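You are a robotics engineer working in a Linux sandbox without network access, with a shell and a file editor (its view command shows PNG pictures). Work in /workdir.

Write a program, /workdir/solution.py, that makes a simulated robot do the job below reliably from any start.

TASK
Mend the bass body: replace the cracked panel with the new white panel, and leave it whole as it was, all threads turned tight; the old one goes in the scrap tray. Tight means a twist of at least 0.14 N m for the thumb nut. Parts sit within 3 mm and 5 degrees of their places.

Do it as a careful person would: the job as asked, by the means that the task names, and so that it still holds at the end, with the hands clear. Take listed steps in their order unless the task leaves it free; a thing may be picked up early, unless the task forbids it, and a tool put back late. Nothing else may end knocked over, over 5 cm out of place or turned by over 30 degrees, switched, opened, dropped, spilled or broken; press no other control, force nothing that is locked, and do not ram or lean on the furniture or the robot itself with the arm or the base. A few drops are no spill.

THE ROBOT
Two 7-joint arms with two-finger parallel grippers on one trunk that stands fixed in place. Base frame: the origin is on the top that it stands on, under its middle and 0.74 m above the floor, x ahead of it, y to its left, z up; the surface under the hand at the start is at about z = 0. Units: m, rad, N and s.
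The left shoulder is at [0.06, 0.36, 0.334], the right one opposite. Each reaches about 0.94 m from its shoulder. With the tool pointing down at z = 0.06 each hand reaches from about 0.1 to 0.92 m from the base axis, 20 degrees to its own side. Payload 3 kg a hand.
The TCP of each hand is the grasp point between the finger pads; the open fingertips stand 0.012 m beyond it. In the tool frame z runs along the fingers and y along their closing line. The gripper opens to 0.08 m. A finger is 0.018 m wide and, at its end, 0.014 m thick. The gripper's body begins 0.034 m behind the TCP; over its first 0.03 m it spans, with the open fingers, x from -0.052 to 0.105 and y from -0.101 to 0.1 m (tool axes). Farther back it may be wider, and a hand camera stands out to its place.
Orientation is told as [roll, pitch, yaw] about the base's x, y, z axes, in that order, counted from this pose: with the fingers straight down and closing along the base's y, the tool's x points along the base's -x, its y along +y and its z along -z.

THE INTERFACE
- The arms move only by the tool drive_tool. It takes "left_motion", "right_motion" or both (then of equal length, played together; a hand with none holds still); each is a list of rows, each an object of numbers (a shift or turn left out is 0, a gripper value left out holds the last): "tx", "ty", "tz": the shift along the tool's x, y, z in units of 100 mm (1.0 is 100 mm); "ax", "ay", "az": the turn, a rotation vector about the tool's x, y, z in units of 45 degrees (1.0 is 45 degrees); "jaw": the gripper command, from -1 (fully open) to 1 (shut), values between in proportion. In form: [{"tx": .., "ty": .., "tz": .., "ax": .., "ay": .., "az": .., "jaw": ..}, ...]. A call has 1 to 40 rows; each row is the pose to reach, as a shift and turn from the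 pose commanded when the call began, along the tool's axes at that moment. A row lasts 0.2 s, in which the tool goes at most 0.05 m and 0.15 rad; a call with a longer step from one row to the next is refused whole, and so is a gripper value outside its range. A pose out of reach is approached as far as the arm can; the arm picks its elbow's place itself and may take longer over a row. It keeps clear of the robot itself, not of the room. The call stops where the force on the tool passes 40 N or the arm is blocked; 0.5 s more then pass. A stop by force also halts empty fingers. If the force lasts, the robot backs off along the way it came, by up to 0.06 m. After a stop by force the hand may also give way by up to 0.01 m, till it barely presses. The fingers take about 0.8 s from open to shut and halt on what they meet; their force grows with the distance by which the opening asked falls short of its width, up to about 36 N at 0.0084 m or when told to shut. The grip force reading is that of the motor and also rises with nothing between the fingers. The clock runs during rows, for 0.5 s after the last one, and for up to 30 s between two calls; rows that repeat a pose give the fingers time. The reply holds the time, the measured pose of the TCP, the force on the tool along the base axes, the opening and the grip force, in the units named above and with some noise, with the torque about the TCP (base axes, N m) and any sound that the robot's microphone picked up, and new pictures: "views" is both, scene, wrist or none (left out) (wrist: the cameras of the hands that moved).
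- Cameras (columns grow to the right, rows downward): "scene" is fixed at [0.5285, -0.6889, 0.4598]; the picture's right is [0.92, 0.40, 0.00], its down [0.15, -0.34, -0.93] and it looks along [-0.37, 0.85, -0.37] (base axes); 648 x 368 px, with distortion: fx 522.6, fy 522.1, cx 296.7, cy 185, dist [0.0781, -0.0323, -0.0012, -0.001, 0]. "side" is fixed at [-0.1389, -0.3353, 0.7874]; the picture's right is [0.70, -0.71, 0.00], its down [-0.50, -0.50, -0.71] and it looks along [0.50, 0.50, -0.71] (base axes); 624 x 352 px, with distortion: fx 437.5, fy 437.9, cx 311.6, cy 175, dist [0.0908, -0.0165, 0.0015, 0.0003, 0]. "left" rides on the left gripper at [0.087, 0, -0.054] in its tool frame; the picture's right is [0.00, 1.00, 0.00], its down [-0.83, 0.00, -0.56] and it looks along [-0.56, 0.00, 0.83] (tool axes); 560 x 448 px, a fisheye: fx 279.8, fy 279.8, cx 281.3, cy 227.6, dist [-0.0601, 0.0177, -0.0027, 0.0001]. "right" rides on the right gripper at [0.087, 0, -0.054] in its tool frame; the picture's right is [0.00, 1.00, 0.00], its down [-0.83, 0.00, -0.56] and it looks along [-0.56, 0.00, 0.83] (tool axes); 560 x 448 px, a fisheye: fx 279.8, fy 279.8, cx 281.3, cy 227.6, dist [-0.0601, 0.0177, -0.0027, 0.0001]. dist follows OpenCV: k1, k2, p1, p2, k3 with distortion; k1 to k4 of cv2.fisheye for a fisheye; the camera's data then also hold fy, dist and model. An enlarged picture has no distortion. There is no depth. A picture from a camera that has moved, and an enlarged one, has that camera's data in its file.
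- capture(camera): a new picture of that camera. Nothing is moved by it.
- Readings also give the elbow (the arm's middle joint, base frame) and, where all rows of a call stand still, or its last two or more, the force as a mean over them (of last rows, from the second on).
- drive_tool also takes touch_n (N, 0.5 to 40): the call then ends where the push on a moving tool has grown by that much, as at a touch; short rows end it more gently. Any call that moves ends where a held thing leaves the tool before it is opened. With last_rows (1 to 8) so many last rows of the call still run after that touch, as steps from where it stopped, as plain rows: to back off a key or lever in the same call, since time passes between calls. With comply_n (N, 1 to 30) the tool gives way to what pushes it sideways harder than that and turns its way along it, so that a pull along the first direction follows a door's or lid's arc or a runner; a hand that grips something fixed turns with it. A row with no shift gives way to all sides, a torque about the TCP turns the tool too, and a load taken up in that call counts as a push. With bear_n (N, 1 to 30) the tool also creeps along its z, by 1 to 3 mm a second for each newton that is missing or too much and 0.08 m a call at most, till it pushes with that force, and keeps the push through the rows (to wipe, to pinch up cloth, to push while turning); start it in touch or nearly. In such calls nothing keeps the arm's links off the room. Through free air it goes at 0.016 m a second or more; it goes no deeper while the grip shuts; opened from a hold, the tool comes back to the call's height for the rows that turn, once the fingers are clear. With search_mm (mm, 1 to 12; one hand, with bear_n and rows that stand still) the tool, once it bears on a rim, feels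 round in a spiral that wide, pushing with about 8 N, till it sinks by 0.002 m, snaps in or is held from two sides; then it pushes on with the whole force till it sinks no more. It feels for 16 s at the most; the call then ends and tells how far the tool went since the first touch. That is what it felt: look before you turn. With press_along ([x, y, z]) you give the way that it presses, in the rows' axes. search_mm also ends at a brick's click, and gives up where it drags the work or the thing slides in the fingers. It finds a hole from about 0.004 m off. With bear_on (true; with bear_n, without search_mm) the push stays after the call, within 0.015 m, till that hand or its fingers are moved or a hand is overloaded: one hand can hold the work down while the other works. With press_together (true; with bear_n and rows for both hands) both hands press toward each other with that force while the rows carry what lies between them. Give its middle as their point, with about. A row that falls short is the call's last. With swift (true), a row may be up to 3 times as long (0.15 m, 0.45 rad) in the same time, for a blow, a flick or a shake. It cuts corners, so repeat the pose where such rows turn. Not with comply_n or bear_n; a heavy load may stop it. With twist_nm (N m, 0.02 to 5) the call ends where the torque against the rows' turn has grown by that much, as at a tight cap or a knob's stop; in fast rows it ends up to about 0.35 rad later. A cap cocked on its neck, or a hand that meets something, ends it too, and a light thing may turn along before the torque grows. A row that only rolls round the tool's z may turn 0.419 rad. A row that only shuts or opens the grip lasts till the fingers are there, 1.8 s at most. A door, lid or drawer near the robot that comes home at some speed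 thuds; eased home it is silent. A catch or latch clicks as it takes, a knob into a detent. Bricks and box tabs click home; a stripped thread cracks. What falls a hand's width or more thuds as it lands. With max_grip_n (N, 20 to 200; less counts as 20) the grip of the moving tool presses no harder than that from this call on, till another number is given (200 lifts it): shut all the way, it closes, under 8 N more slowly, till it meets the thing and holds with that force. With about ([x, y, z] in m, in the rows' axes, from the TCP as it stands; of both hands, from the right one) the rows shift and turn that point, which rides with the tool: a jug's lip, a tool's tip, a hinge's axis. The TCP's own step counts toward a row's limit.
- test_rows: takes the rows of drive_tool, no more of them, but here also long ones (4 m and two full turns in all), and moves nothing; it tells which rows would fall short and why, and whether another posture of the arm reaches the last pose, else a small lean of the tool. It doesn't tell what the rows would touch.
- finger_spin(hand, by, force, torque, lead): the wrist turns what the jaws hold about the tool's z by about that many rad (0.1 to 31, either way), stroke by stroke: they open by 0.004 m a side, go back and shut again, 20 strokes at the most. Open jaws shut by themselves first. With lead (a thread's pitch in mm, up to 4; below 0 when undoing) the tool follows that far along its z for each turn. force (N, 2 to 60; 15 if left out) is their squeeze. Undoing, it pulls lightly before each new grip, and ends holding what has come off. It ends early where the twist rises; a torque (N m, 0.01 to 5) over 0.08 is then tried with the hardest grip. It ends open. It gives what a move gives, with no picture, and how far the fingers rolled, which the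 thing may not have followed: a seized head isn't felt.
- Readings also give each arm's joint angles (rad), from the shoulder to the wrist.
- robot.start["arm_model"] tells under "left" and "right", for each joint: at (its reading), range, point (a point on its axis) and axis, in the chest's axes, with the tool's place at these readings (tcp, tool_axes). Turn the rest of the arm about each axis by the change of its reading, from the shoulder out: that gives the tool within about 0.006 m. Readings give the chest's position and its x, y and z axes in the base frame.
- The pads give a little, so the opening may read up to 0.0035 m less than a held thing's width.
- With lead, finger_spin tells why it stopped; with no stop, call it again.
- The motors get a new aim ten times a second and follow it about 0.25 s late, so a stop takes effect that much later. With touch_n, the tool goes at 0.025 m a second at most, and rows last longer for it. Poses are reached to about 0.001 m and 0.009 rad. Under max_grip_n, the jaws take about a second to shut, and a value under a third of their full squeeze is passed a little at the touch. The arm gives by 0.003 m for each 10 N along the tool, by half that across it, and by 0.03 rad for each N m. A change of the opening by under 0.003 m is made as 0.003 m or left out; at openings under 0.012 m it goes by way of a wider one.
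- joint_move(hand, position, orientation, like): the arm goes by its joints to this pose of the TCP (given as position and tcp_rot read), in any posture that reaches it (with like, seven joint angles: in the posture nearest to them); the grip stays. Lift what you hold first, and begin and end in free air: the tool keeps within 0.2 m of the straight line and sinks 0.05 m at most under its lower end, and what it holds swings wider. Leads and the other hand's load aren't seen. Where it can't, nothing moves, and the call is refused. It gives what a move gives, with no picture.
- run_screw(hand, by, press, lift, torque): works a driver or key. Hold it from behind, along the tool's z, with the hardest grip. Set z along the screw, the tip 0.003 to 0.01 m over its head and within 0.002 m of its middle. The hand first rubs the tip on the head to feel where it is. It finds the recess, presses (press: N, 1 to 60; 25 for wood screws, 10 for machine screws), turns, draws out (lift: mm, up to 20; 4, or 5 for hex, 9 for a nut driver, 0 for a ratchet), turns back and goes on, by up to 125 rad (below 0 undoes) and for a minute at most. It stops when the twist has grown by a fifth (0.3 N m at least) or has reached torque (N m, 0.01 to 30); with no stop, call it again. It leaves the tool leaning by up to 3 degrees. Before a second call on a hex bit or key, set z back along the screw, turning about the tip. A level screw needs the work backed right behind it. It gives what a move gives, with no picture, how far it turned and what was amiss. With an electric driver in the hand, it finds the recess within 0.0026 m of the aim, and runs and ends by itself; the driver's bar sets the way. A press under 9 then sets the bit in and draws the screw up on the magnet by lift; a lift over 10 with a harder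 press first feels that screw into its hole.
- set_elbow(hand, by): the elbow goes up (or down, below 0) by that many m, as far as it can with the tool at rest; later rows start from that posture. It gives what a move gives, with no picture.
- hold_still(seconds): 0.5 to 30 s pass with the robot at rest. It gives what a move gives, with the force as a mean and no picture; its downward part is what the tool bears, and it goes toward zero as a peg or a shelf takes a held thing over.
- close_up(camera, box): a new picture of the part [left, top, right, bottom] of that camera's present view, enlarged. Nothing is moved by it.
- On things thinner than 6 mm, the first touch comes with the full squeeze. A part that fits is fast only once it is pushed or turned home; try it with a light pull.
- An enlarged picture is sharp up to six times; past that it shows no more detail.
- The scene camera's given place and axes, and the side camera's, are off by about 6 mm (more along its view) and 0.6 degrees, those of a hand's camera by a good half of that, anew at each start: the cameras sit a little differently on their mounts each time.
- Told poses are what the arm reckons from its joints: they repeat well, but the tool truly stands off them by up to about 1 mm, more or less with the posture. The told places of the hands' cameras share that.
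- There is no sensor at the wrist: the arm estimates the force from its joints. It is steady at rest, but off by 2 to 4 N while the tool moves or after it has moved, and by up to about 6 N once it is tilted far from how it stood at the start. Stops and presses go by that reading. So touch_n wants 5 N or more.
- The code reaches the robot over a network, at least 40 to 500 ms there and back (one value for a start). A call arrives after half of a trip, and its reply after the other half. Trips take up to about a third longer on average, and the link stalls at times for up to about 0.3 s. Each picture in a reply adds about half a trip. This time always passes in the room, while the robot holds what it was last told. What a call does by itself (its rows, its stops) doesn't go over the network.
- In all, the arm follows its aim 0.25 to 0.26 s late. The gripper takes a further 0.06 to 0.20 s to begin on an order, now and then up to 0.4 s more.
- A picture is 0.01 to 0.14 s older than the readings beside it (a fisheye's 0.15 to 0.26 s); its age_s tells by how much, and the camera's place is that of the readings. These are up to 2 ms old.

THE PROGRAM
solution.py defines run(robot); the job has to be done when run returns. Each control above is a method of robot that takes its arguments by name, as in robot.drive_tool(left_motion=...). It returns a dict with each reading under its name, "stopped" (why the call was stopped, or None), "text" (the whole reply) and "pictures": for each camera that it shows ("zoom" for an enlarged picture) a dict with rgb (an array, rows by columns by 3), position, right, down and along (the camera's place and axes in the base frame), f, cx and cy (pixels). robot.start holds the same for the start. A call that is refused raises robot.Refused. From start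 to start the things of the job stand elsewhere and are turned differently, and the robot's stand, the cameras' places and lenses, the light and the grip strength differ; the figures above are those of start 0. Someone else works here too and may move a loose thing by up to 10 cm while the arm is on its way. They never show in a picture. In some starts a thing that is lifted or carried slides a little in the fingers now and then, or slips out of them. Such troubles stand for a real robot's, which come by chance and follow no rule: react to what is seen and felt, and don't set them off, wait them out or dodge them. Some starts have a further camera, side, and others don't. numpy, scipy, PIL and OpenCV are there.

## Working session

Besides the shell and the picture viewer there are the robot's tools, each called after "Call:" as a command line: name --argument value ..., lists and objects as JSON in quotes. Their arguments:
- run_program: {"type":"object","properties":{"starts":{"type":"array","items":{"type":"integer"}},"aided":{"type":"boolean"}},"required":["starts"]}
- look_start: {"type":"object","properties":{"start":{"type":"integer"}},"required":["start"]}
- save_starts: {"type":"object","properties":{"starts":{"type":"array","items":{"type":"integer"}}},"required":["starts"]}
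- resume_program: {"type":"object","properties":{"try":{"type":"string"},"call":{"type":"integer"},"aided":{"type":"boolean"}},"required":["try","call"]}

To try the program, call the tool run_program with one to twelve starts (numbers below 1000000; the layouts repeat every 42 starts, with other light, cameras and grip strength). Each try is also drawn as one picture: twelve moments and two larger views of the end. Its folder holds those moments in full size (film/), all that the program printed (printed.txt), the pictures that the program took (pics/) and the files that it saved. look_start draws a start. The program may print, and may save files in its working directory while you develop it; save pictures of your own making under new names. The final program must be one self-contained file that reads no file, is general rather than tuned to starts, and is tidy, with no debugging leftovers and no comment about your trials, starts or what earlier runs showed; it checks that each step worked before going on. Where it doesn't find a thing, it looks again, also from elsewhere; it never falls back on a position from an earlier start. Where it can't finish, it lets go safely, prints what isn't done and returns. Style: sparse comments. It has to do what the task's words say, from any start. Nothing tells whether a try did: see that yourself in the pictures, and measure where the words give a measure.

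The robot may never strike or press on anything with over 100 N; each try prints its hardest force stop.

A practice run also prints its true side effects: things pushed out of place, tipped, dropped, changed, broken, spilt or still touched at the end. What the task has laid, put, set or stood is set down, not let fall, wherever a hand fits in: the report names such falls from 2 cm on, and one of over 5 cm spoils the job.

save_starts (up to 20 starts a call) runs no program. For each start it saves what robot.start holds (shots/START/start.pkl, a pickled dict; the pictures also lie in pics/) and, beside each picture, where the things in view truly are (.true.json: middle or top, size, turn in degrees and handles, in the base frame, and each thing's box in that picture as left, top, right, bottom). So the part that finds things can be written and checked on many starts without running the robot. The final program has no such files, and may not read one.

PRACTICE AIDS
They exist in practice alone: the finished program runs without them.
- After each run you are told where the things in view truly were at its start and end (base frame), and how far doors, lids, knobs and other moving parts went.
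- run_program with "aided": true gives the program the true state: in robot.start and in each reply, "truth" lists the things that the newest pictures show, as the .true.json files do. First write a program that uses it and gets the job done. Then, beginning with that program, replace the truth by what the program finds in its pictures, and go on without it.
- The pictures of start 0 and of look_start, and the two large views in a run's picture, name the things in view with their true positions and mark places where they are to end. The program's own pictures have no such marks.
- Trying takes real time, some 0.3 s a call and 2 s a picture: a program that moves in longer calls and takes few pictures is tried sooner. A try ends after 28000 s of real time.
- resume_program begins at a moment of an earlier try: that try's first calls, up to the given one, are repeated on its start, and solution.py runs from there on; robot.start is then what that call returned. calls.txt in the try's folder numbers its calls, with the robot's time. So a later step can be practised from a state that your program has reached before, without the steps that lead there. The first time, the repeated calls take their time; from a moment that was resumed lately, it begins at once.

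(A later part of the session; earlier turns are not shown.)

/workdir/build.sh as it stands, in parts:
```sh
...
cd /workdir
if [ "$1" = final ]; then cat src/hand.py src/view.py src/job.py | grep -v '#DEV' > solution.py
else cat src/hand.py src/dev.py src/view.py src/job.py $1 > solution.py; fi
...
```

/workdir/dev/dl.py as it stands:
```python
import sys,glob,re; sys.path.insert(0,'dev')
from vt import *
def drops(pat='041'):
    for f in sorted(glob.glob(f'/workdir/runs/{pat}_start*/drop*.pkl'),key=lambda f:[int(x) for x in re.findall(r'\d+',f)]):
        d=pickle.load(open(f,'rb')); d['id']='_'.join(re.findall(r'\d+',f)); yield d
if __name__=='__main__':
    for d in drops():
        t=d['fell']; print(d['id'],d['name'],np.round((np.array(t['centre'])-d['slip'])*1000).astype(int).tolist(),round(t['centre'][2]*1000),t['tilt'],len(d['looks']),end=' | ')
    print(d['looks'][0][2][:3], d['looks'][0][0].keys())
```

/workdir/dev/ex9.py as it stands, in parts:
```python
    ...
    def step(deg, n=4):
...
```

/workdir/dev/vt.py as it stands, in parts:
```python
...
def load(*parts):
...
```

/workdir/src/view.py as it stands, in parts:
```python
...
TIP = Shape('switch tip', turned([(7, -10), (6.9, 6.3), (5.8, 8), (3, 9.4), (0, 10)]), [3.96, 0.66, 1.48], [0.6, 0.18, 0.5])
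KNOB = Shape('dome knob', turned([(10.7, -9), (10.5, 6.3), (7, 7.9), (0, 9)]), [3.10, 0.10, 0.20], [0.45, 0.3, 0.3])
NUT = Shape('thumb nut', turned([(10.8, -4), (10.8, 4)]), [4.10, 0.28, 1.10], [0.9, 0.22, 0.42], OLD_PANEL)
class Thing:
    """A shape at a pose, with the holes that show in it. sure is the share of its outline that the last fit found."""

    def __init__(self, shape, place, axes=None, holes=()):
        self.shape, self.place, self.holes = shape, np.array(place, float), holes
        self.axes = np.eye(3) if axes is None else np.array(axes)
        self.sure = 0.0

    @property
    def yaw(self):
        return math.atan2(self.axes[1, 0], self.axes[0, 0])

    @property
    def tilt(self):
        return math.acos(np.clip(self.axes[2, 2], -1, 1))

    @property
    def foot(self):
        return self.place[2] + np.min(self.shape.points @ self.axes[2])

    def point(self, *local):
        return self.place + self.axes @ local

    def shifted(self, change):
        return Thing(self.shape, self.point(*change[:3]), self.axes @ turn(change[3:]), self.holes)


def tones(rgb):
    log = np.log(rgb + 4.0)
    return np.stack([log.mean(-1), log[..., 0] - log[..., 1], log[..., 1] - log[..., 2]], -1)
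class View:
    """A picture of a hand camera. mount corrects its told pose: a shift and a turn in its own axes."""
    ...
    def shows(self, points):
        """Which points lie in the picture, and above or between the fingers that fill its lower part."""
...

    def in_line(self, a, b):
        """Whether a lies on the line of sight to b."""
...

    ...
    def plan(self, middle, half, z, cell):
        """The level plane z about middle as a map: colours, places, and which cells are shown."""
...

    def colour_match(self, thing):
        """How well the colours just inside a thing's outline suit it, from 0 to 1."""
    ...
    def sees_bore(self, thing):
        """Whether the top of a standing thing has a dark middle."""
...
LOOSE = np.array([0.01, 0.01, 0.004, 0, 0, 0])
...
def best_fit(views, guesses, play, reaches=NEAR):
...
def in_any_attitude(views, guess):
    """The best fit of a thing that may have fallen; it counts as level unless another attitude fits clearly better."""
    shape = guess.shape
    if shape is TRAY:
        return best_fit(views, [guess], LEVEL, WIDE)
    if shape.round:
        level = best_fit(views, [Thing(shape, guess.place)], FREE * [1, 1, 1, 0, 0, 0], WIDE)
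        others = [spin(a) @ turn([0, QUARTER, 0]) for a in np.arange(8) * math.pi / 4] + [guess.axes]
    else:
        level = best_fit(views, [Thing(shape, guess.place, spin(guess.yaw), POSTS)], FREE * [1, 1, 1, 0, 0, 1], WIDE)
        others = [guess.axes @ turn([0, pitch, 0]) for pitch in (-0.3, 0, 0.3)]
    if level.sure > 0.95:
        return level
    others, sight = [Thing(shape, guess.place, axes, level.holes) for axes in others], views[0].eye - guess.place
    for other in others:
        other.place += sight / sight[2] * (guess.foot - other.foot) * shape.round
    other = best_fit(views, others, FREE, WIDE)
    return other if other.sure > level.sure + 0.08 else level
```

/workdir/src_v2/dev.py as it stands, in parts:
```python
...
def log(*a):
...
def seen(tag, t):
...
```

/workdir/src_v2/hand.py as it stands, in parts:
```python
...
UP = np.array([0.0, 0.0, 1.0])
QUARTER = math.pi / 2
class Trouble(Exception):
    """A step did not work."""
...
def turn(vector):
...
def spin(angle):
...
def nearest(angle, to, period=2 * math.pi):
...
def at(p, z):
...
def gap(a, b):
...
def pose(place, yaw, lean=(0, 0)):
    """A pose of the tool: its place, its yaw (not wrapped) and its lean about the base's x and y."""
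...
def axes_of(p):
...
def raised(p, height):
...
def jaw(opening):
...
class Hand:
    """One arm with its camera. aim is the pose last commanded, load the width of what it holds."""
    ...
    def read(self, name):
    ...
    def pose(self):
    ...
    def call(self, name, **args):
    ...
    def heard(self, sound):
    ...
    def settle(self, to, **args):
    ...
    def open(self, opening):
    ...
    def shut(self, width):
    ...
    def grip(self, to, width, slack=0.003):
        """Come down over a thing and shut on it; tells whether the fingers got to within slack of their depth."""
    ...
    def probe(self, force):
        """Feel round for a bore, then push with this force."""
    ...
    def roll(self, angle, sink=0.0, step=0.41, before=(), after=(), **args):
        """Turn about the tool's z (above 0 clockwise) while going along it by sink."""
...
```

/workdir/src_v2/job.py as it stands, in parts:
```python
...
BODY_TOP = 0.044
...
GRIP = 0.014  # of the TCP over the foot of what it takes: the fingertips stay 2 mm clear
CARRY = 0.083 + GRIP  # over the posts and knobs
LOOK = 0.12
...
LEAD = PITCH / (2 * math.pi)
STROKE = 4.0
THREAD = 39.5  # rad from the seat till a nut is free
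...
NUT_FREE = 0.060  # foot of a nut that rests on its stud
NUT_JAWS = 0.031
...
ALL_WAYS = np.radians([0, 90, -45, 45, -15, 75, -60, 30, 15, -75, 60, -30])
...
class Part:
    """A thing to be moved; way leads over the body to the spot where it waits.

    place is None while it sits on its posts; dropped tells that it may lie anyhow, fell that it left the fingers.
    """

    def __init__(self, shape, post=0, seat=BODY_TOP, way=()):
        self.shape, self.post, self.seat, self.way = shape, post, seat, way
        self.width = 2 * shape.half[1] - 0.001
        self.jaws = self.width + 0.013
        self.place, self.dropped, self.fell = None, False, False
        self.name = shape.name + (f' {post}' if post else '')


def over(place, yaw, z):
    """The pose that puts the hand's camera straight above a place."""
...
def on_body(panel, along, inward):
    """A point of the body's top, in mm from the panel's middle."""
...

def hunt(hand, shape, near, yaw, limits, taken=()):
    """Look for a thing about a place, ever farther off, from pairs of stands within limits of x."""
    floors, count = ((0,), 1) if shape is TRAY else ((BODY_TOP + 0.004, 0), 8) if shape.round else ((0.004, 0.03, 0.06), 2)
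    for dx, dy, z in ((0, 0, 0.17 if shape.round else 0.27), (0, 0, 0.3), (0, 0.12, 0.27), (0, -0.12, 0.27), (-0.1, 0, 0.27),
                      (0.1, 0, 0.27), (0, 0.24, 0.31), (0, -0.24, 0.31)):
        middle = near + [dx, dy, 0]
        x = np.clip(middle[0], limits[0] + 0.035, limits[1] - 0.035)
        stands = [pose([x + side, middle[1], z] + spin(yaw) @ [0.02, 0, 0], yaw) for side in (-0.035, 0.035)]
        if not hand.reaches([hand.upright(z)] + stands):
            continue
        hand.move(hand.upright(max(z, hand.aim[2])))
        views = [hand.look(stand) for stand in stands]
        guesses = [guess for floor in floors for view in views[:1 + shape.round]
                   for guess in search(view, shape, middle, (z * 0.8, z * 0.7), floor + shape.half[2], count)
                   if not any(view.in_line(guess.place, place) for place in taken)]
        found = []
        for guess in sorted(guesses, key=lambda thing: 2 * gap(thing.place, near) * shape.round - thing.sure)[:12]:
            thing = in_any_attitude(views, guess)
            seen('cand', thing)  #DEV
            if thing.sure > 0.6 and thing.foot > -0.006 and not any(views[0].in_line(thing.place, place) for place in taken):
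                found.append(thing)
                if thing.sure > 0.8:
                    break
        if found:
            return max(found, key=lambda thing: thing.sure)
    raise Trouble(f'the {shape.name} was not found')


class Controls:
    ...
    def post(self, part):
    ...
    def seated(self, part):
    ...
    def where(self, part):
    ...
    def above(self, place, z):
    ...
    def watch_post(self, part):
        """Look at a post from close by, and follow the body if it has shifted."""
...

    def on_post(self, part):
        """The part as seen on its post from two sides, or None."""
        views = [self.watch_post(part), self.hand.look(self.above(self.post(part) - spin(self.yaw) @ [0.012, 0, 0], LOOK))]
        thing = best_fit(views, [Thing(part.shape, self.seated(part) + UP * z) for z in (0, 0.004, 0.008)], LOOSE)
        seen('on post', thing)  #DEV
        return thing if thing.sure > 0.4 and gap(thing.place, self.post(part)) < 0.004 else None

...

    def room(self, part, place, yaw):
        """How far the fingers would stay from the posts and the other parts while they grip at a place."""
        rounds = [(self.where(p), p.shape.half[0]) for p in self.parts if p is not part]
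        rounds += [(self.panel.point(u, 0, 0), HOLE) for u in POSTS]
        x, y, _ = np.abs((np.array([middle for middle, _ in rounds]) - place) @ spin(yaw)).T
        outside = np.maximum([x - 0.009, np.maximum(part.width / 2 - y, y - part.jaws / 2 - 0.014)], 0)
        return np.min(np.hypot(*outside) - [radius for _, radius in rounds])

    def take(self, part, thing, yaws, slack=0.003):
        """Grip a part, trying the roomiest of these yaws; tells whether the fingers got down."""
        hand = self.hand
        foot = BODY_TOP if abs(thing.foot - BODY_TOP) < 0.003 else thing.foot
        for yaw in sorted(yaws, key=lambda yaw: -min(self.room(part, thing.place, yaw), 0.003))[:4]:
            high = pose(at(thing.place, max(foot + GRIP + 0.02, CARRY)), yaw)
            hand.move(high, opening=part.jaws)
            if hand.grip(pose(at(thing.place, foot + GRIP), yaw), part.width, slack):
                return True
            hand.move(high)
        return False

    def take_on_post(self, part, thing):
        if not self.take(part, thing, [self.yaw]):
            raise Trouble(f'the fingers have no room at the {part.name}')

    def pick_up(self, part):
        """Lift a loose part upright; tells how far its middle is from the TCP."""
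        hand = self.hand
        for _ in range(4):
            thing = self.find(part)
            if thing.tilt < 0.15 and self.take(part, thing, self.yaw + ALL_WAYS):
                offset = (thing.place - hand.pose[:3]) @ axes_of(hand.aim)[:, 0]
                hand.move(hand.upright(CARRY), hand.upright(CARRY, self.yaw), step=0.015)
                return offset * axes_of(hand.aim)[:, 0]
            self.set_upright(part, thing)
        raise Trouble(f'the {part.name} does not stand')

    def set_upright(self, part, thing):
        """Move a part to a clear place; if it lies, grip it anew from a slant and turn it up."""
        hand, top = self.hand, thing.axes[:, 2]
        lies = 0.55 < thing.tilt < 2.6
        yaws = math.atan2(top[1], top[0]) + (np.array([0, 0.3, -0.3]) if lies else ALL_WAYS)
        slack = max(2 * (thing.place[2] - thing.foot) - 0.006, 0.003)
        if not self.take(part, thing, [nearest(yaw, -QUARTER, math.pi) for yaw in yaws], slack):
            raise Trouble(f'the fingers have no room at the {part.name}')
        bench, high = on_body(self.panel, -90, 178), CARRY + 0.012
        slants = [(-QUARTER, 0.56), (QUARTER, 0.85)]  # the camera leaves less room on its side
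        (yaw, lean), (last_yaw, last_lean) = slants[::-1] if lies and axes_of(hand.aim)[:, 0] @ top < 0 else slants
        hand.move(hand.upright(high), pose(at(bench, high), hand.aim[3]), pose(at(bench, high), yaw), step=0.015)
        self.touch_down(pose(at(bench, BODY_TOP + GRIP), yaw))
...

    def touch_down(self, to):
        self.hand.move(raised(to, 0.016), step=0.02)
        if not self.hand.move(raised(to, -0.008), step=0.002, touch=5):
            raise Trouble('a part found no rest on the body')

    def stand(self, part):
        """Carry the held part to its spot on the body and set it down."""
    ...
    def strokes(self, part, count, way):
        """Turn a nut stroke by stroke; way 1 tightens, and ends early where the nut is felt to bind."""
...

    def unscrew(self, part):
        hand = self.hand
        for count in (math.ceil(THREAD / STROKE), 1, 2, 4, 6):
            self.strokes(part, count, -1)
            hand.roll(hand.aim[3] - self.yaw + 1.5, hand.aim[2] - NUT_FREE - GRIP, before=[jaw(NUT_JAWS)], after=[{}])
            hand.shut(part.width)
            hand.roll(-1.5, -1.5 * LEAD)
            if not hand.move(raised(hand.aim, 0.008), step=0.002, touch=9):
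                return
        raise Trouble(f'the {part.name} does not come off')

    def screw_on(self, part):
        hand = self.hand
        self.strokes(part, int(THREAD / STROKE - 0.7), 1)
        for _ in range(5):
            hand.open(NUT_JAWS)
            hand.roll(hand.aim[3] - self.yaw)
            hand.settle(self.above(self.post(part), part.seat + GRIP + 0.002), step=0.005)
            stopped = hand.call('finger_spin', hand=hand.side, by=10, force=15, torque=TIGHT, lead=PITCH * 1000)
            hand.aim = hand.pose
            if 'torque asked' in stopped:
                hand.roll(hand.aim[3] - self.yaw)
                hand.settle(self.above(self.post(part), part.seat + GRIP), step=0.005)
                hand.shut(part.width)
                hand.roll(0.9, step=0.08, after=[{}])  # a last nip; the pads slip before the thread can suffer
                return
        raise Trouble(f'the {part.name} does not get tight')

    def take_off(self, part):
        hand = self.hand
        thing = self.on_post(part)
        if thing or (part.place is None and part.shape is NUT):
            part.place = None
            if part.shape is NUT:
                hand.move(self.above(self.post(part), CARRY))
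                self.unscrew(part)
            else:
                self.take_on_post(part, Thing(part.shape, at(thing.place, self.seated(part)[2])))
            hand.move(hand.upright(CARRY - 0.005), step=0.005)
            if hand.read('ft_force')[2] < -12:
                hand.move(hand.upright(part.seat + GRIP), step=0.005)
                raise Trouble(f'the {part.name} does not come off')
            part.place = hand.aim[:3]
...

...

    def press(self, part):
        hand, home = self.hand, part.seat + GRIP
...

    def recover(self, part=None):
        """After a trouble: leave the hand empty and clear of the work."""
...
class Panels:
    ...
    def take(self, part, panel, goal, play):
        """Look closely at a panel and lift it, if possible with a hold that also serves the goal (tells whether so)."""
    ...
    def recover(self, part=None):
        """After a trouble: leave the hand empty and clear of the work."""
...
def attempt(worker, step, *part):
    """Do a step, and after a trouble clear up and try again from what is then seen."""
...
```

```bash
cd /workdir && python3 - <<'EOF'
p='src/view.py'; s=open(p).read()
s=s.replace("others = [spin(a) @ turn([0, QUARTER, 0]) for a in np.arange(8) * math.pi / 4] + [guess.axes]",
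"others = [spin(k * math.pi / 4) @ turn([0, tilt, 0]) for k in range(8) for tilt in (0.6, QUARTER)] + [guess.axes]")
open(p,'w').write(s)
p='src/job.py'; s=open(p).read()
s=s.replace('''            seen('cand', thing)  #DEV
            if thing.sure > 0.6 and thing.foot > -0.006 and not any(views[0].in_line(thing.place, place) for place in taken):
''','''            seen('cand', thing)  #DEV
            if convinces(views, thing) and not any(views[0].in_line(thing.place, place) for place in taken):
''')
s=s.replace('''def hunt(hand''','''def convinces(views, thing):
    if thing.shape.round and np.mean([view.colour_match(thing) for view in views]) < 0.25:
        return False
    return thing.sure > (0.5 if thing.shape.round else 0.6) and thing.foot > -0.006


def hunt(hand''')
open(p,'w').write(s)
EOF
cat > dev/ev6.py <<'EOF'
import sys,os,time; sys.path.insert(0,'dev')
from dl import *
from multiprocessing import Pool
S=load('hand','view','job'); S['log']=lambda *a:None; S['seen']=lambda *a:None
globals().update({k:v for k,v in S.items() if not k.startswith('__')})
SH={s.name:s for s in (TIP,KNOB,NUT)}
class H:
    aim=np.array([0,0,0.1,0,0,0])
    def __init__(s,v): s.v=list(v); s.n=0
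    def reaches(s,p): s.n+=1; return s.n==1
    def upright(s,z): return None
    def move(s,*a): pass
    def look(s,*a): return s.v.pop(0)
def one(d):
    if len(d['looks'])<8: return
    vs=[View(p,d['mount'],fa) for p,fa,T in d['looks']]
    if vs[2].eye[2]<0.2: return
    sh=SH[d['name']]; t=d['fell']; c=np.array(t['centre'])
    T=[np.array(k['centre']) for k in d['looks'][2][2] if k['name'] in SH]
    T.sort(key=lambda p:np.linalg.norm(p-c)); 
    if sh is KNOB and abs(c[2]-.071)<.002 and t['tilt']==0: return
    c=T[0]; t0=time.time()
    try: th=hunt(H(vs[2:4]),sh,d['slip'],-QUARTER,(0.2,0.5),T[1:])
    except Trouble: return f"{d['id'][4:]} {sh.name[-4:]} t{t['tilt']} NONE"
    r=f"{d['id'][4:]} {sh.name[-4:]} t{t['tilt']} s{th.sure:.2f} t{np.degrees(th.tilt):.0f} e{np.linalg.norm(th.place-c)*1000:.1f} c{np.mean([v.colour_match(th) for v in vs[2:4]]):.2f} {time.time()-t0:.0f}s"
    close=[v for v in vs[4:7] if v.eye[2]<0.2 and v.shows(c)]
    if len(close)>=2 and gap(close[0].eye,c)<0.015:
        th=in_any_attitude(close,th); r+=f" > s{th.sure:.2f} t{np.degrees(th.tilt):.0f} e{np.linalg.norm(th.place-c)*1000:.1f} c{np.mean([v.colour_match(th) for v in close]):.2f}"
    return r
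if __name__=='__main__':
    with Pool(2) as p:
        for r in p.imap(one,drops(sys.argv[1] if len(sys.argv)>1 else '041')):
            if r: print(r)
EOF
time OMP_NUM_THREADS=1 OPENBLAS_NUM_THREADS=1 python3 dev/ev6.py | paste - -
```

```text
100_1  tip t107 s0.97 t100 e1.4 c0.66 1s > s0.90 t106 e1.1 c0.59	100_4 knob t89 s0.84 t93 e0.8 c0.82 1s > s0.75 t92 e0.8 c0.81
100_10  nut t0 s1.00 t0 e0.8 c0.60 0s > s0.95 t0 e0.8 c0.67	100_11  nut t145 s0.92 t35 e0.9 c0.50 1s
100_12  nut t145 s0.96 t34 e0.7 c0.57 1s	104_1  tip t87 s0.98 t86 e0.9 c0.71 2s > s0.72 t86 e1.1 c0.81
104_2 knob t0 s0.89 t0 e0.5 c0.77 1s > s0.57 t0 e0.5 c0.74	104_4 knob t88 s0.92 t90 e1.2 c0.84 1s > s0.55 t88 e3.0 c0.75
104_6  nut t90 s0.90 t91 e1.7 c0.49 4s > s0.61 t90 e1.4 c0.46	104_7  nut t0 s0.83 t0 e1.6 c0.69 2s
104_9  nut t0 s0.83 t0 e0.4 c0.65 1s	104_10  nut t0 NONE
104_11  nut t180 s0.91 t0 e1.0 c0.55 1s > s0.70 t4 e1.1 c0.71	104_12  nut t32 s0.80 t32 e1.1 c0.48 2s
107_1  tip t89 s0.84 t88 e1.6 c0.50 1s > s0.74 t84 e1.2 c0.46	107_3 knob t88 s0.90 t91 e1.0 c0.83 1s > s0.80 t90 e0.3 c0.84
107_5  nut t90 s0.56 t88 e7.6 c0.47 14s	113_1  tip t90 s0.96 t91 e0.1 c0.65 1s
113_4 knob t88 s0.85 t87 e0.5 c0.65 1s > s0.85 t87 e0.8 c0.55	113_5  nut t180 s0.97 t0 e0.5 c0.65 0s > s0.96 t0 e0.4 c0.63
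113_6  nut t180 s0.90 t0 e0.9 c0.66 1s > s0.87 t0 e0.7 c0.67	116_1  tip t89 s0.86 t88 e1.3 c0.79 1s > s0.86 t90 e0.7 c0.72
116_2 knob t180 s0.88 t0 e1.0 c0.89 1s > s0.93 t0 e2.2 c0.86	116_4 knob t60 s0.59 t0 e127.2 c0.40 14s
116_5  nut t0 s0.86 t0 e1.2 c0.60 1s	119_3 knob t88 s0.78 t82 e5.2 c0.89 12s > s0.61 t85 e3.5 c0.84
119_4 knob t88 s0.93 t90 e1.4 c0.87 1s > s0.79 t91 e1.1 c0.82	119_8  nut t144 s0.85 t36 e0.8 c0.44 1s
122_1  tip t107 s0.79 t0 e4.9 c0.60 11s > s0.67 t101 e0.8 c0.49	122_2 knob t88 s0.66 t88 e0.5 c0.50 13s > s0.64 t87 e0.7 c0.50
122_4 knob t88 s0.85 t88 e0.7 c0.70 2s > s0.80 t87 e0.4 c0.69	122_5  nut t0 s0.88 t0 e1.1 c0.67 1s > s0.88 t0 e1.1 c0.62
122_7  nut t180 s0.86 t8 e0.7 c0.60 1s > s0.87 t0 e0.7 c0.61	122_10  nut t156 s0.89 t26 e1.6 c0.54 1s
122_12  nut t90 s0.79 t91 e3.1 c0.47 13s > s0.63 t91 e0.5 c0.49	
real	1m34.277s
user	2m41.468s
sys	0m2.065s
```

```bash
cd /workdir && python3 - <<'EOF'
p='src/job.py'; s=open(p).read()
def rep(a,b):
    global s
    assert s.count(a)==1,(s.count(a),a)
    s=s.replace(a,b)
def between(a,b,new):
    global s
    i=s.index(a); j=s.index(b,i); s=s[:i]+new+s[j:]

rep('''    place is None while it sits on its posts; dropped tells that it may lie anyhow, fell that it left the fingers.
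''','''    place is None while it sits on its posts; dropped tells that it may lie anyhow, fell that it left the fingers,
    inverted that it was felt to be upside down.
''')
rep("self.place, self.dropped, self.fell = None, False, False","self.place, self.dropped, self.fell, self.inverted = None, False, False, False")

between("    def on_post(self, part):","    def room(self",'''    def sits(self, part, thing):
        return gap(thing.place, self.post(part)) < 0.003 and math.sin(thing.tilt) < 0.3

    def on_post(self, part):
        """The part as seen on its post from two sides, or None."""
        views = [self.watch_post(part), self.hand.look(self.above(self.post(part) - spin(self.yaw) @ [0.012, 0, 0], LOOK))]
        thing = best_fit(views, [Thing(part.shape, self.seated(part) + UP * z) for z in (0, 0.004, 0.008)], LOOSE)
        seen('on post', thing)  #DEV
        return thing if thing.sure > 0.55 and self.sits(part, thing) else None

    def sight(self, part):
        """The part as it is now seen, on its post or elsewhere."""
        if part.dropped or part.place is None:
            thing = self.on_post(part)
            if thing:
                return thing
            part.place, part.dropped = self.where(part), True
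        else:
            self.watch_post(part)
        return self.find(part)

    def find(self, part):
        """Where a loose part is, and how it stands or lies."""
        hand = self.hand
        if not part.dropped:
            guess = Thing(part.shape, at(part.place, BODY_TOP + part.shape.half[2]))
            views = [hand.look(over(guess.place, self.yaw, LOOK), opening=part.jaws), hand.look(self.above(guess.place, LOOK))]
            thing = best_fit(views, [guess], LOOSE)
            seen('standing', thing)  #DEV
            part.dropped = thing.sure < 0.6 or abs(thing.foot - BODY_TOP) > 0.003
        if part.dropped:
            thing, views = self.track_down(part)
            part.place = thing.place
        if part.shape is KNOB and thing.tilt < 0.15 and views[0].sees_bore(thing):
            return best_fit(views, [thing.flipped()], LOOSE)
        if part.shape is NUT:  # alike either way up; a half-turned one has its top to the right
            top = thing.axes[:, 2]
            return thing.flipped() if (top[1] > 0 if thing.lies else (top[2] < 0) != part.inverted) else thing
        return thing

    def track_down(self, part):
        """Hunt for a part that has strayed, and make sure of it from close by."""
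        hand, taken = self.hand, [self.where(p) for p in self.parts if p is not part]
        for _ in range(3):
            thing = hunt(hand, part.shape, part.place, self.yaw, (0.2, self.panel.place[0] + 0.24), taken)
            taken.append(thing.place)
            x, y, _ = thing.place - self.panel.place
            if x > (0.24 if y < 0.12 else 0.14):
                continue  # too near the wall or the leaflet
            z = max(thing.foot + 0.07, 0.11)
            stands = [self.above(thing.place + spin(self.yaw) @ shift, z)
                      for shift in ([0.087, 0, 0], [0.05, math.copysign(0.045, 0.06 - x), 0], [0, 0, 0])]
            stands = [stand for stand in stands if hand.reaches([stand])]
            if stands:
                hand.move(pose(at(stands[0], hand.aim[2]), self.yaw), opening=part.jaws)
                views = [hand.look(stand) for stand in stands]
                thing = in_any_attitude(views, thing)
                seen('found', thing)  #DEV
                if convinces(views, thing):
                    return thing, views
        raise Trouble(f'the {part.name} was not found')

''')

between("    def take(self, part, thing, yaws","    def touch_down(self",'''    def take(self, part, thing, yaws, slack=0.003):
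        """Grip a part, trying the roomiest of these yaws; tells whether the fingers got down."""
        hand = self.hand
        foot = BODY_TOP if abs(thing.foot - BODY_TOP) < 0.003 else thing.foot
        for yaw in sorted(yaws, key=lambda yaw: -min(self.room(part, thing.place, yaw), 0.003))[:4]:
            high = pose(at(thing.place, max(foot + GRIP + 0.02, CARRY)), yaw)
            endwise = abs(spin(yaw)[:, 1] @ thing.axes[:, 2]) > 0.8
            hand.move(high, opening=part.jaws)
            if hand.grip(pose(at(thing.place, foot + GRIP), yaw), 2 * part.shape.half[2] if endwise else part.width, slack):
                return True
            hand.move(high)
        return False

    def take_on_post(self, part, thing):
        if not self.take(part, thing, [self.yaw]):
            raise Trouble(f'the fingers have no room at the {part.name}')

    def pick_up(self, part, thing):
        """Lift a loose part upright; tells how far its middle is from the TCP."""
        hand = self.hand
        for _ in range(5):
            if thing.tilt < 0.15 and self.take(part, thing, self.yaw + ALL_WAYS):
                offset = (thing.place - hand.pose[:3]) @ axes_of(hand.aim)[:, 0]
                hand.move(hand.upright(CARRY), hand.upright(CARRY, self.yaw), step=0.015)
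                return offset * axes_of(hand.aim)[:, 0]
            self.set_upright(part, thing)
            thing = self.find(part)
        raise Trouble(f'the {part.name} does not stand')

    def set_upright(self, part, thing):
        """Move a part to a clear place; if it lies or is upside down, grip it anew from a slant and turn it up."""
        hand, top = self.hand, thing.axes[:, 2]
        heading = math.atan2(top[1], top[0]) if math.sin(thing.tilt) > 0.15 else self.yaw
        yaws = heading + (np.array([0, 0.3, -0.3, QUARTER]) if thing.lies else ALL_WAYS)
        slack = max(2 * (thing.place[2] - thing.foot) - 0.006, 0.003)
        if not self.take(part, thing, [nearest(yaw, -QUARTER, math.pi) for yaw in yaws], slack):
            raise Trouble(f'the fingers have no room at the {part.name}')
        ahead = axes_of(hand.aim)[:, 0] @ top
        bench, high = on_body(self.panel, -90, 178), CARRY + 0.012
        slants = [(-QUARTER, 0.56), (QUARTER, 0.85)]  # the camera leaves less room on its side
        (yaw, lean), (last_yaw, last_lean) = slants[::-1] if thing.lies and ahead < 0 else slants
        hand.move(hand.upright(high), pose(at(bench, high), hand.aim[3]), pose(at(bench, high), yaw), step=0.015)
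        self.touch_down(pose(at(bench, BODY_TOP + GRIP), yaw))
        if abs(ahead) > 0.5 if thing.lies else top[2] < 0:
            hand.open(part.width + 0.005)
            hand.move(pose(at(bench + [0, 0.005, 0], BODY_TOP + 0.016), yaw, (-lean, 0)), rest=1)
            hand.shut(part.width)
            hand.move(raised(hand.aim, 0.015), hand.upright(CARRY), hand.upright(CARRY, last_yaw), step=0.015)
            self.touch_down(pose(at(bench, BODY_TOP + GRIP), last_yaw, (-last_lean, 0)))
        hand.open(part.jaws)
        part.place, part.dropped, part.inverted = bench, True, False
        hand.move(raised(hand.aim, 0.04), hand.upright(LOOK + 0.02), hand.upright(LOOK + 0.02, self.yaw))

''')

between("    def unscrew(self, part):","    def screw_on(self",'''    def comes_free(self, part):
        """Turn the held nut back a little, and try to lift it."""
        hand, part.place = self.hand, None
        hand.roll(-1.5, -1.5 * LEAD)
        if not hand.move(raised(hand.aim, 0.008), step=0.002, touch=9):
            part.place = hand.aim[:3]
        return part.place is not None

    def unscrew(self, part, thing):
        hand = self.hand
        if part.dropped:
            self.take_on_post(part, thing)
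            if self.comes_free(part):
                return
        else:
            hand.move(self.above(self.post(part), CARRY))
        for count in (math.ceil(THREAD / STROKE), 1, 2, 4, 6):
            self.strokes(part, count, -1)
            hand.roll(hand.aim[3] - self.yaw + 1.5, hand.aim[2] - NUT_FREE - GRIP, before=[jaw(NUT_JAWS)], after=[{}])
            hand.shut(part.width)
            if self.comes_free(part):
                return
        raise Trouble(f'the {part.name} does not come off')

''')

between("    def take_off(self, part):","    def press(self",'''    def pull_off(self, part, thing):
        hand, part.place = self.hand, None
        if part.shape is NUT:
            self.unscrew(part, thing)
        else:
            self.take_on_post(part, thing if part.dropped else Thing(part.shape, at(thing.place, self.seated(part)[2])))
        hand.move(hand.upright(CARRY - 0.005), step=0.005)
        if hand.read('ft_force')[2] < -12:
            part.place = None
            hand.move(hand.upright(part.seat + GRIP), step=0.005)
            raise Trouble(f'the {part.name} does not come off')
        part.place = hand.aim[:3]

    def take_off(self, part):
        thing = self.sight(part)
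        if self.sits(part, thing):
            self.pull_off(part, thing)
        else:
            self.pick_up(part, thing)
        self.stand(part)

    def bring(self, part, thing):
        """Pick a loose part up and hold it just over its post."""
        hand = self.hand
        place = self.post(part) - self.pick_up(part, thing)
        way = [] if part.dropped else [on_body(self.panel, *point) for point in part.way[-2::-1]]
        hand.move(*[self.above(point, CARRY) for point in way + [place]], step=0.02)
        hand.settle(self.above(place, CARRY - 0.003))

    def put_on(self, part):
        hand, thing = self.hand, self.sight(part)
        sits = self.sits(part, thing)
        if sits:
            self.take_on_post(part, thing)
        else:
            self.bring(part, thing)
        if part.shape is NUT:
            if not sits or self.comes_free(part):
                self.lower_nut(part)
            self.screw_on(part)
        else:
            self.press(part)
        fast = part.shape is NUT or hand.heard('snap')
        hand.open(part.jaws)
        hand.move(hand.upright(LOOK), hand.upright(LOOK, self.yaw))
        thing = self.on_post(part)
        if thing.foot > part.seat + 0.004 if thing else not fast:
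            raise Trouble(f'the {part.name} is not seated')

    def lower_nut(self, part):
        hand, rest = self.hand, NUT_FREE + GRIP
        hand.move(hand.upright(rest - 0.006), step=0.002, touch=6)
        if hand.pose[2] > rest + 0.007:
            hand.probe(8)
        log('THREAD', part.name, hand.pose[2])  #DEV
        if hand.pose[2] > rest + 0.007:
            raise Trouble(f'the {part.name} does not go onto its post')
        part.inverted = hand.pose[2] < rest - 0.004  # the thread catches only one way up
        if part.inverted:
            raise Trouble(f'the {part.name} is upside down')
        part.place = None

''')
open(p,'w').write(s)

p='src/view.py'; s=open(p).read()
rep('''    def point(self, *local):''','''    @property
    def lies(self):
        """Whether it would come to rest on its side."""
        return abs(math.tan(self.tilt)) > self.shape.half[0] / self.shape.half[2]

    def point(self, *local):''')
rep('''self.axes @ turn(change[3:]), self.holes)
''','''self.axes @ turn(change[3:]), self.holes)

    def flipped(self):
        return self.shifted(np.array([0, 0, 0, math.pi, 0, 0]))
''')
open(p,'w').write(s)
EOF
cat > src/t9.py <<'EOF'


import pickle
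_KEEP = []
_look = Hand.look
def _keep_look(self, *a, **k):
    v = _look(self, *a, **k)
    if len(_KEEP) < 12:
        p = dict(self.reply['pictures'][self.side]); _KEEP.append((p, v.fingers_apart, self.reply.get('truth')))
    return v
Hand.look = _keep_look

def drop_test(c, part, n, rng, step):
    h = c.hand
    try:
        c.bring(part, c.sight(part))
        low = {TIP: 0.088, KNOB: 0.09, NUT: 0.083}[part.shape]
        d = on_body(c.panel, *part.way[0]) - c.post(part); d[2] = 0
        off = d / np.linalg.norm(d) * rng.choice([0, rng.uniform(0, 0.008), rng.uniform(0.004, 0.03), rng.uniform(0.004, 0.06)]) + [*rng.normal(0, 0.001, 2), 0]
        z = rng.uniform(low, CARRY) if np.linalg.norm(off) < 0.004 else rng.uniform(0.092, CARRY)
        h.move(c.above(c.post(part) + off, z))
    except Trouble as t:
        log('SETUP FAILED', t); part.place, part.dropped = h.aim[:3], True
        c.recover(part); attempt(c, step, part); return
    h.load = None
    h.call('drive_tool', left_motion=[jaw(h.opening + 0.006)]); h.call('hold_still', seconds=1.0)
    others = [c.where(p) for p in c.parts if p is not part and p.shape is part.shape]
    near = [t for t in h.reply.get('truth', []) if t['name'] == part.shape.name and all(np.linalg.norm(t['centre'] - o) > 0.005 for o in others)]
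    t = min(near, key=lambda t: gap(t['centre'], h.aim)) if near else dict(centre=[0, 0, 0], yaw=0, tilt=-1)
    log('FELL', n, part.name, np.round((t['centre'] - c.post(part)) * 1000).tolist(), t['yaw'], t['tilt'])
    part.place, part.dropped, part.fell = h.aim[:3], True, True
    slip, t0 = part.place.copy(), h.reply['time_s']
    _KEEP.clear()
    try:
        c.recover(part); attempt(c, step, part); log('RESULT', n, 'ok', round(h.reply['time_s'] - t0))
    except Trouble as tr:
        log('RESULT', n, 'FAILED', tr); raise
    finally:
        pickle.dump(dict(looks=list(_KEEP), mount=h.mount, slip=slip, name=part.shape.name, fell=t), open(f'drop{n}.pkl', 'wb'))

def run(robot):
    steps = plan(robot); c = steps[0][1]; rng = np.random.default_rng(); n = 0
    for _, worker, *step in steps:
        try:
            if step[0] == c.put_on:
                n += 1; drop_test(c, step[1], n, rng, c.put_on)
                continue
            attempt(worker, *step)
            if step[0] == c.take_off:
                for _ in range(2 if step[1].shape is not KNOB else 1):
                    n += 1; drop_test(c, step[1], n, rng, c.take_off)
        except Trouble as t:
            print('failed', n, t); return
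    print('ok')
EOF
./build.sh src/t9.py; cat > dev/res.sh <<'EOF'
#!/bin/bash
for d in runs/$1_start${2:-*}; do echo "== $d $(tail -1 $d/printed.txt | cut -c1-70)"; grep -n "FELL\|TROUBLE\|RESULT\|SETUP" $d/log.txt | sed 's/^[0-9]*:RESULT [0-9]* ok /=/; s/\.0//g; s/, /,/g; s/TROUBLE [a-z_]* /!/; s/FELL //; s/switch \|dome \|thumb \|the //g; s/\] [-0-9]* /]t/' | cut -c1-60 | tr '\n' ' '; echo; done
EOF
chmod +x dev/res.sh
```

```text
(no output)
```

Call:
run_program --starts '[100,104,107,113,116,119]' --aided true

```text
start 100: the program ran to its end; ended at 2324 s after 1258 calls; force stops 2, the hardest at 40 N; side effects: none; picture: runs/043_start100/film.png
truly, at the start (base frame, m): white panel middle [0.173, 0.175, 0.012], turned -90.0 degrees; thumb nut middle [0.204, -0.041, 0.056], turned -90.0 degrees; dome knob middle [0.204, -0.041, 0.071], turned -90.0 degrees; thumb nut middle [0.204, -0.089, 0.056], turned -90.0 degrees; dome knob middle [0.204, -0.089, 0.071], turned -90.0 degrees; thumb nut middle [0.204, -0.137, 0.056], turned -90.0 degrees; dome knob middle [0.204, -0.137, 0.071], turned -90.0 degrees; switch tip middle [0.204, -0.185, 0.067], turned -90.0 degrees; cracked panel middle [0.204, -0.113, 0.048], turned -90.0 degrees; scrap tray top [0.306, 0.216, 0.004], turned -99.0 degrees; leaflet middle [0.504, 0.254, 0.133], turned -93.0 degrees; bass body middle [0.299, -0.19, 0.038], turned -90.0 degrees; scrap tray middle [0.306, 0.216, 0.013], turned -99.0 degrees
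truly, at the end (base frame, m): white panel middle [0.203, -0.111, 0.048], turned -90.0 degrees; thumb nut middle [0.204, -0.039, 0.056], turned -171.0 degrees; dome knob middle [0.204, -0.039, 0.071], turned -102.0 degrees; thumb nut middle [0.204, -0.087, 0.056], turned 83.0 degrees; dome knob middle [0.204, -0.087, 0.071], turned -46.0 degrees; thumb nut middle [0.204, -0.135, 0.056], turned 84.0 degrees; dome knob middle [0.204, -0.135, 0.071], turned -1.0 degrees; switch tip middle [0.204, -0.183, 0.067], turned 157.0 degrees; cracked panel middle [0.306, 0.217, 0.008], turned -99.0 degrees; scrap tray top [0.306, 0.216, 0.004], turned -99.0 degrees; bass body middle [0.299, -0.188, 0.038], turned -90.0 degrees; patch plug middle [0.241, -0.621, 0.007], turned 132.0 degrees; scrap tray middle [0.306, 0.216, 0.013], turned -99.0 degrees
Trying again, as the thumb nut 1 is upside down.
ok

start 104: the program ran to its end; ended at 2813 s after 1373 calls; force stops 2, the hardest at 40 N; side effects: none; picture: runs/043_start104/film.png
truly, at the start (base frame, m): white panel middle [0.273, 0.225, 0.012], turned -90.0 degrees; thumb nut middle [0.304, 0.009, 0.056], turned -90.0 degrees; dome knob middle [0.304, 0.009, 0.071], turned -90.0 degrees; thumb nut middle [0.304, -0.039, 0.056], turned -90.0 degrees; dome knob middle [0.304, -0.039, 0.071], turned -90.0 degrees; thumb nut middle [0.304, -0.087, 0.056], turned -90.0 degrees; dome knob middle [0.304, -0.087, 0.071], turned -90.0 degrees; switch tip middle [0.304, -0.135, 0.067], turned -90.0 degrees; cracked panel middle [0.304, -0.063, 0.048], turned -90.0 degrees; scrap tray top [0.386, 0.269, 0.004], turned -76.0 degrees; leaflet middle [0.624, 0.321, 0.133], turned -90.0 degrees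; scrap tray middle [0.386, 0.269, 0.013], turned -76.0 degrees; bass body middle [0.399, -0.14, 0.038], turned -90.0 degrees
truly, at the end (base frame, m): white panel middle [0.305, -0.057, 0.048], turned -91.0 degrees; thumb nut middle [0.307, 0.015, 0.056], turned 11.0 degrees; dome knob middle [0.307, 0.015, 0.071], turned -85.0 degrees; thumb nut middle [0.306, -0.033, 0.056], turned -70.0 degrees; dome knob middle [0.306, -0.033, 0.071], turned -138.0 degrees; thumb nut middle [0.305, -0.081, 0.056], turned -51.0 degrees; dome knob middle [0.305, -0.081, 0.071], turned 153.0 degrees; switch tip middle [0.304, -0.129, 0.067], turned 20.0 degrees; cracked panel middle [0.387, 0.268, 0.008], turned -77.0 degrees; scrap tray top [0.386, 0.269, 0.004], turned -76.0 degrees; bass body middle [0.399, -0.136, 0.038], turned -91.0 degrees; patch plug middle [0.341, -0.571, 0.007], turned 132.0 degrees; patch plug middle [0.299, -0.571, 0.007], turned 8.0 degrees; power plug middle [0.257, -0.578, 0.006], turned 8.0 degrees; patch lead middle [0.32, -0.688, 0.003]; power plug middle [0.215, -0.578, 0.006], turned 98.0 degrees
Trying again, as the dome knob 1 does not stand.
ok

start 107: the program ran to its end; ended at 3209 s after 1455 calls; force stops 0; side effects: none; picture: runs/043_start107/film.png
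truly, at the start (base frame, m): white panel middle [0.223, 0.175, 0.012], turned -90.0 degrees; thumb nut middle [0.254, -0.041, 0.056], turned -90.0 degrees; dome knob middle [0.254, -0.041, 0.071], turned -90.0 degrees; thumb nut middle [0.254, -0.089, 0.056], turned -90.0 degrees; dome knob middle [0.254, -0.089, 0.071], turned -90.0 degrees; thumb nut middle [0.254, -0.137, 0.056], turned -90.0 degrees; dome knob middle [0.254, -0.137, 0.071], turned -90.0 degrees; switch tip middle [0.254, -0.185, 0.067], turned -90.0 degrees; cracked panel middle [0.254, -0.113, 0.048], turned -90.0 degrees; scrap tray top [0.34, 0.231, 0.004], turned -96.0 degrees; leaflet middle [0.555, 0.267, 0.133], turned -88.0 degrees; scrap tray middle [0.34, 0.231, 0.013], turned -96.0 degrees; bass body middle [0.349, -0.19, 0.038], turned -90.0 degrees
truly, at the end (base frame, m): white panel middle [0.255, -0.109, 0.048], turned -91.0 degrees; thumb nut middle [0.255, -0.038, 0.056], turned -129.0 degrees; dome knob middle [0.255, -0.038, 0.071], turned -89.0 degrees; thumb nut middle [0.255, -0.086, 0.056], turned -65.0 degrees; dome knob middle [0.255, -0.086, 0.071], turned -73.0 degrees; thumb nut middle [0.254, -0.134, 0.056], turned 171.0 degrees; dome knob middle [0.306, -0.111, 0.054], turned -11.0 degrees; switch tip middle [0.427, -0.027, 0.054], turned -141.0 degrees; cracked panel middle [0.342, 0.234, 0.008], turned -96.0 degrees; scrap tray top [0.34, 0.231, 0.004], turned -96.0 degrees; bass body middle [0.349, -0.188, 0.038], turned -91.0 degrees; patch plug middle [0.291, -0.621, 0.007], turned 132.0 degrees; patch plug middle [0.249, -0.621, 0.007], turned 8.0 degrees
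Trying again, as a part slipped from the fingers.
Trying again, as the thumb nut 3 is upside down.
Trying again, as the thumb nut 2 is upside down.
Trying again, as a part slipped from the fingers.
Trying again, as the left hand cannot reach there.
Trying again, as the left hand cannot reach there.
Trying again, as the left hand cannot reach there.
Trying again, as the left hand cannot reach there.
Trying again, as the left hand cannot reach there.
Trying again, as the left hand cannot reach there.
Trying again, as the left hand cannot reach there.
failed 17 the left hand cannot reach there

start 113: the program ran to its end; ended at 2343 s after 1300 calls; force stops 1, the hardest at 40 N; side effects: none; picture: runs/043_start113/film.png
truly, at the start (base frame, m): white panel middle [0.172, 0.241, 0.012], turned -96.0 degrees; thumb nut middle [0.204, 0.009, 0.056], turned -90.0 degrees; dome knob middle [0.204, 0.009, 0.071], turned -90.0 degrees; thumb nut middle [0.204, -0.039, 0.056], turned -90.0 degrees; dome knob middle [0.204, -0.039, 0.071], turned -90.0 degrees; thumb nut middle [0.204, -0.087, 0.056], turned -90.0 degrees; dome knob middle [0.204, -0.087, 0.071], turned -90.0 degrees; switch tip middle [0.204, -0.135, 0.067], turned -90.0 degrees; cracked panel middle [0.204, -0.063, 0.048], turned -90.0 degrees; scrap tray top [0.323, 0.256, 0.004], turned -98.0 degrees; leaflet middle [0.514, 0.306, 0.133], turned -92.0 degrees; scrap tray middle [0.323, 0.256, 0.013], turned -98.0 degrees; bass body middle [0.299, -0.14, 0.038], turned -90.0 degrees
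truly, at the end (base frame, m): white panel middle [0.204, -0.061, 0.048], turned -90.0 degrees; thumb nut middle [0.205, 0.011, 0.056], turned 5.0 degrees; dome knob middle [0.205, 0.011, 0.071], turned -96.0 degrees; thumb nut middle [0.205, -0.037, 0.056], turned -38.0 degrees; dome knob middle [0.205, -0.037, 0.071], turned -105.0 degrees; thumb nut middle [0.204, -0.085, 0.056], turned -129.0 degrees; dome knob middle [0.204, -0.085, 0.071], turned -63.0 degrees; switch tip middle [0.204, -0.133, 0.066], turned -172.0 degrees; cracked panel middle [0.325, 0.259, 0.008], turned -98.0 degrees; scrap tray top [0.323, 0.256, 0.004], turned -98.0 degrees; bass body middle [0.299, -0.139, 0.038], turned -90.0 degrees; patch plug middle [0.241, -0.571, 0.007], turned 132.0 degrees; scrap tray middle [0.323, 0.256, 0.013], turned -98.0 degrees; patch plug middle [0.199, -0.571, 0.007], turned 8.0 degrees
Trying again, as the thumb nut was not found.
Trying again, as the thumb nut 2 is upside down.
ok

start 116: the program ran to its end; ended at 2882 s after 1355 calls; force stops 0; side effects: none; picture: runs/043_start116/film.png
truly, at the start (base frame, m): white panel middle [0.273, 0.275, 0.012], turned -90.0 degrees; thumb nut middle [0.304, 0.059, 0.056], turned -90.0 degrees; dome knob middle [0.304, 0.059, 0.071], turned -90.0 degrees; thumb nut middle [0.304, 0.011, 0.056], turned -90.0 degrees; dome knob middle [0.304, 0.011, 0.071], turned -90.0 degrees; thumb nut middle [0.304, -0.037, 0.056], turned -90.0 degrees; dome knob middle [0.304, -0.037, 0.071], turned -90.0 degrees; switch tip middle [0.304, -0.085, 0.067], turned -90.0 degrees; cracked panel middle [0.304, -0.013, 0.048], turned -90.0 degrees; scrap tray top [0.391, 0.329, 0.004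], turned -100.0 degrees; bass body middle [0.399, -0.09, 0.038], turned -90.0 degrees; leaflet middle [0.604, 0.371, 0.133], turned -90.0 degrees; scrap tray middle [0.391, 0.329, 0.013], turned -100.0 degrees
truly, at the end (base frame, m): white panel middle [0.306, -0.01, 0.048], turned -91.0 degrees; thumb nut middle [0.306, 0.062, 0.056], turned -75.0 degrees; dome knob middle [0.306, 0.062, 0.071], turned -21.0 degrees; thumb nut middle [0.306, 0.014, 0.056], turned -130.0 degrees; dome knob middle [0.306, 0.014, 0.071], turned -47.0 degrees; thumb nut middle [0.305, -0.034, 0.056], turned 160.0 degrees; dome knob middle [0.305, -0.034, 0.071], turned -85.0 degrees; switch tip middle [0.305, -0.082, 0.067], turned -32.0 degrees; cracked panel middle [0.393, 0.327, 0.008], turned -100.0 degrees; scrap tray top [0.391, 0.329, 0.004], turned -100.0 degrees; bass body middle [0.4, -0.088, 0.038], turned -91.0 degrees; patch plug middle [0.341, -0.521, 0.007], turned 132.0 degrees; patch plug middle [0.299, -0.521, 0.007], turned 8.0 degrees; power plug middle [0.257, -0.528, 0.006], turned 8.0 degrees; patch lead middle [0.32, -0.638, 0.003]; power plug middle [0.215, -0.528, 0.006], turned 98.0 degrees
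Trying again, as the thumb nut 2 does not get tight.
Trying again, as the thumb nut 2 is upside down.
Trying again, as the thumb nut 1 does not get tight.
Trying again, as the thumb nut 1 is upside down.
ok

start 119: the program ran to its end; ended at 443 s after 273 calls; force stops 0; side effects: gb tip is still touched; picture: runs/043_start119/film.png
truly, at the start (base frame, m): white panel middle [0.273, 0.125, 0.012], turned -90.0 degrees; thumb nut middle [0.304, -0.091, 0.056], turned -90.0 degrees; dome knob middle [0.304, -0.091, 0.071], turned -90.0 degrees; thumb nut middle [0.304, -0.139, 0.056], turned -90.0 degrees; dome knob middle [0.304, -0.139, 0.071], turned -90.0 degrees; thumb nut middle [0.304, -0.187, 0.056], turned -90.0 degrees; dome knob middle [0.304, -0.187, 0.071], turned -90.0 degrees; switch tip middle [0.304, -0.235, 0.067], turned -90.0 degrees; cracked panel middle [0.304, -0.163, 0.048], turned -90.0 degrees; scrap tray top [0.417, 0.148, 0.004], turned -88.0 degrees; leaflet middle [0.602, 0.207, 0.133], turned -92.0 degrees; bass body middle [0.399, -0.24, 0.038], turned -90.0 degrees; scrap tray middle [0.417, 0.148, 0.013], turned -88.0 degrees
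truly, at the end (base frame, m): white panel middle [0.273, 0.125, 0.012], turned -90.0 degrees; thumb nut middle [0.304, -0.091, 0.056], turned -90.0 degrees; dome knob middle [0.304, -0.091, 0.071], turned -90.0 degrees; thumb nut middle [0.304, -0.139, 0.056], turned -90.0 degrees; dome knob middle [0.304, -0.139, 0.071], turned -90.0 degrees; thumb nut middle [0.304, -0.187, 0.056], turned -90.0 degrees; dome knob middle [0.304, -0.187, 0.071], turned -90.0 degrees; switch tip middle [0.346, -0.23, 0.051], turned 51.0 degrees; cracked panel middle [0.304, -0.163, 0.048], turned -90.0 degrees; scrap tray top [0.417, 0.148, 0.004], turned -88.0 degrees; bass body middle [0.399, -0.24, 0.038], turned -90.0 degrees; scrap tray middle [0.417, 0.148, 0.013], turned -88.0 degrees; patch plug middle [0.341, -0.671, 0.007], turned 132.0 degrees; patch plug middle [0.299, -0.671, 0.007], turned 8.0 degrees; power plug middle [0.257, -0.678, 0.006], turned 8.0 degrees
Trying again, as the grasp missed.
Trying again, as the grasp missed.
Trying again, as the grasp missed.
Trying again, as the grasp missed.
Trying again, as the grasp missed.
Trying again, as the grasp missed.
Trying again, as the grasp missed.
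failed 2 the grasp missed
```

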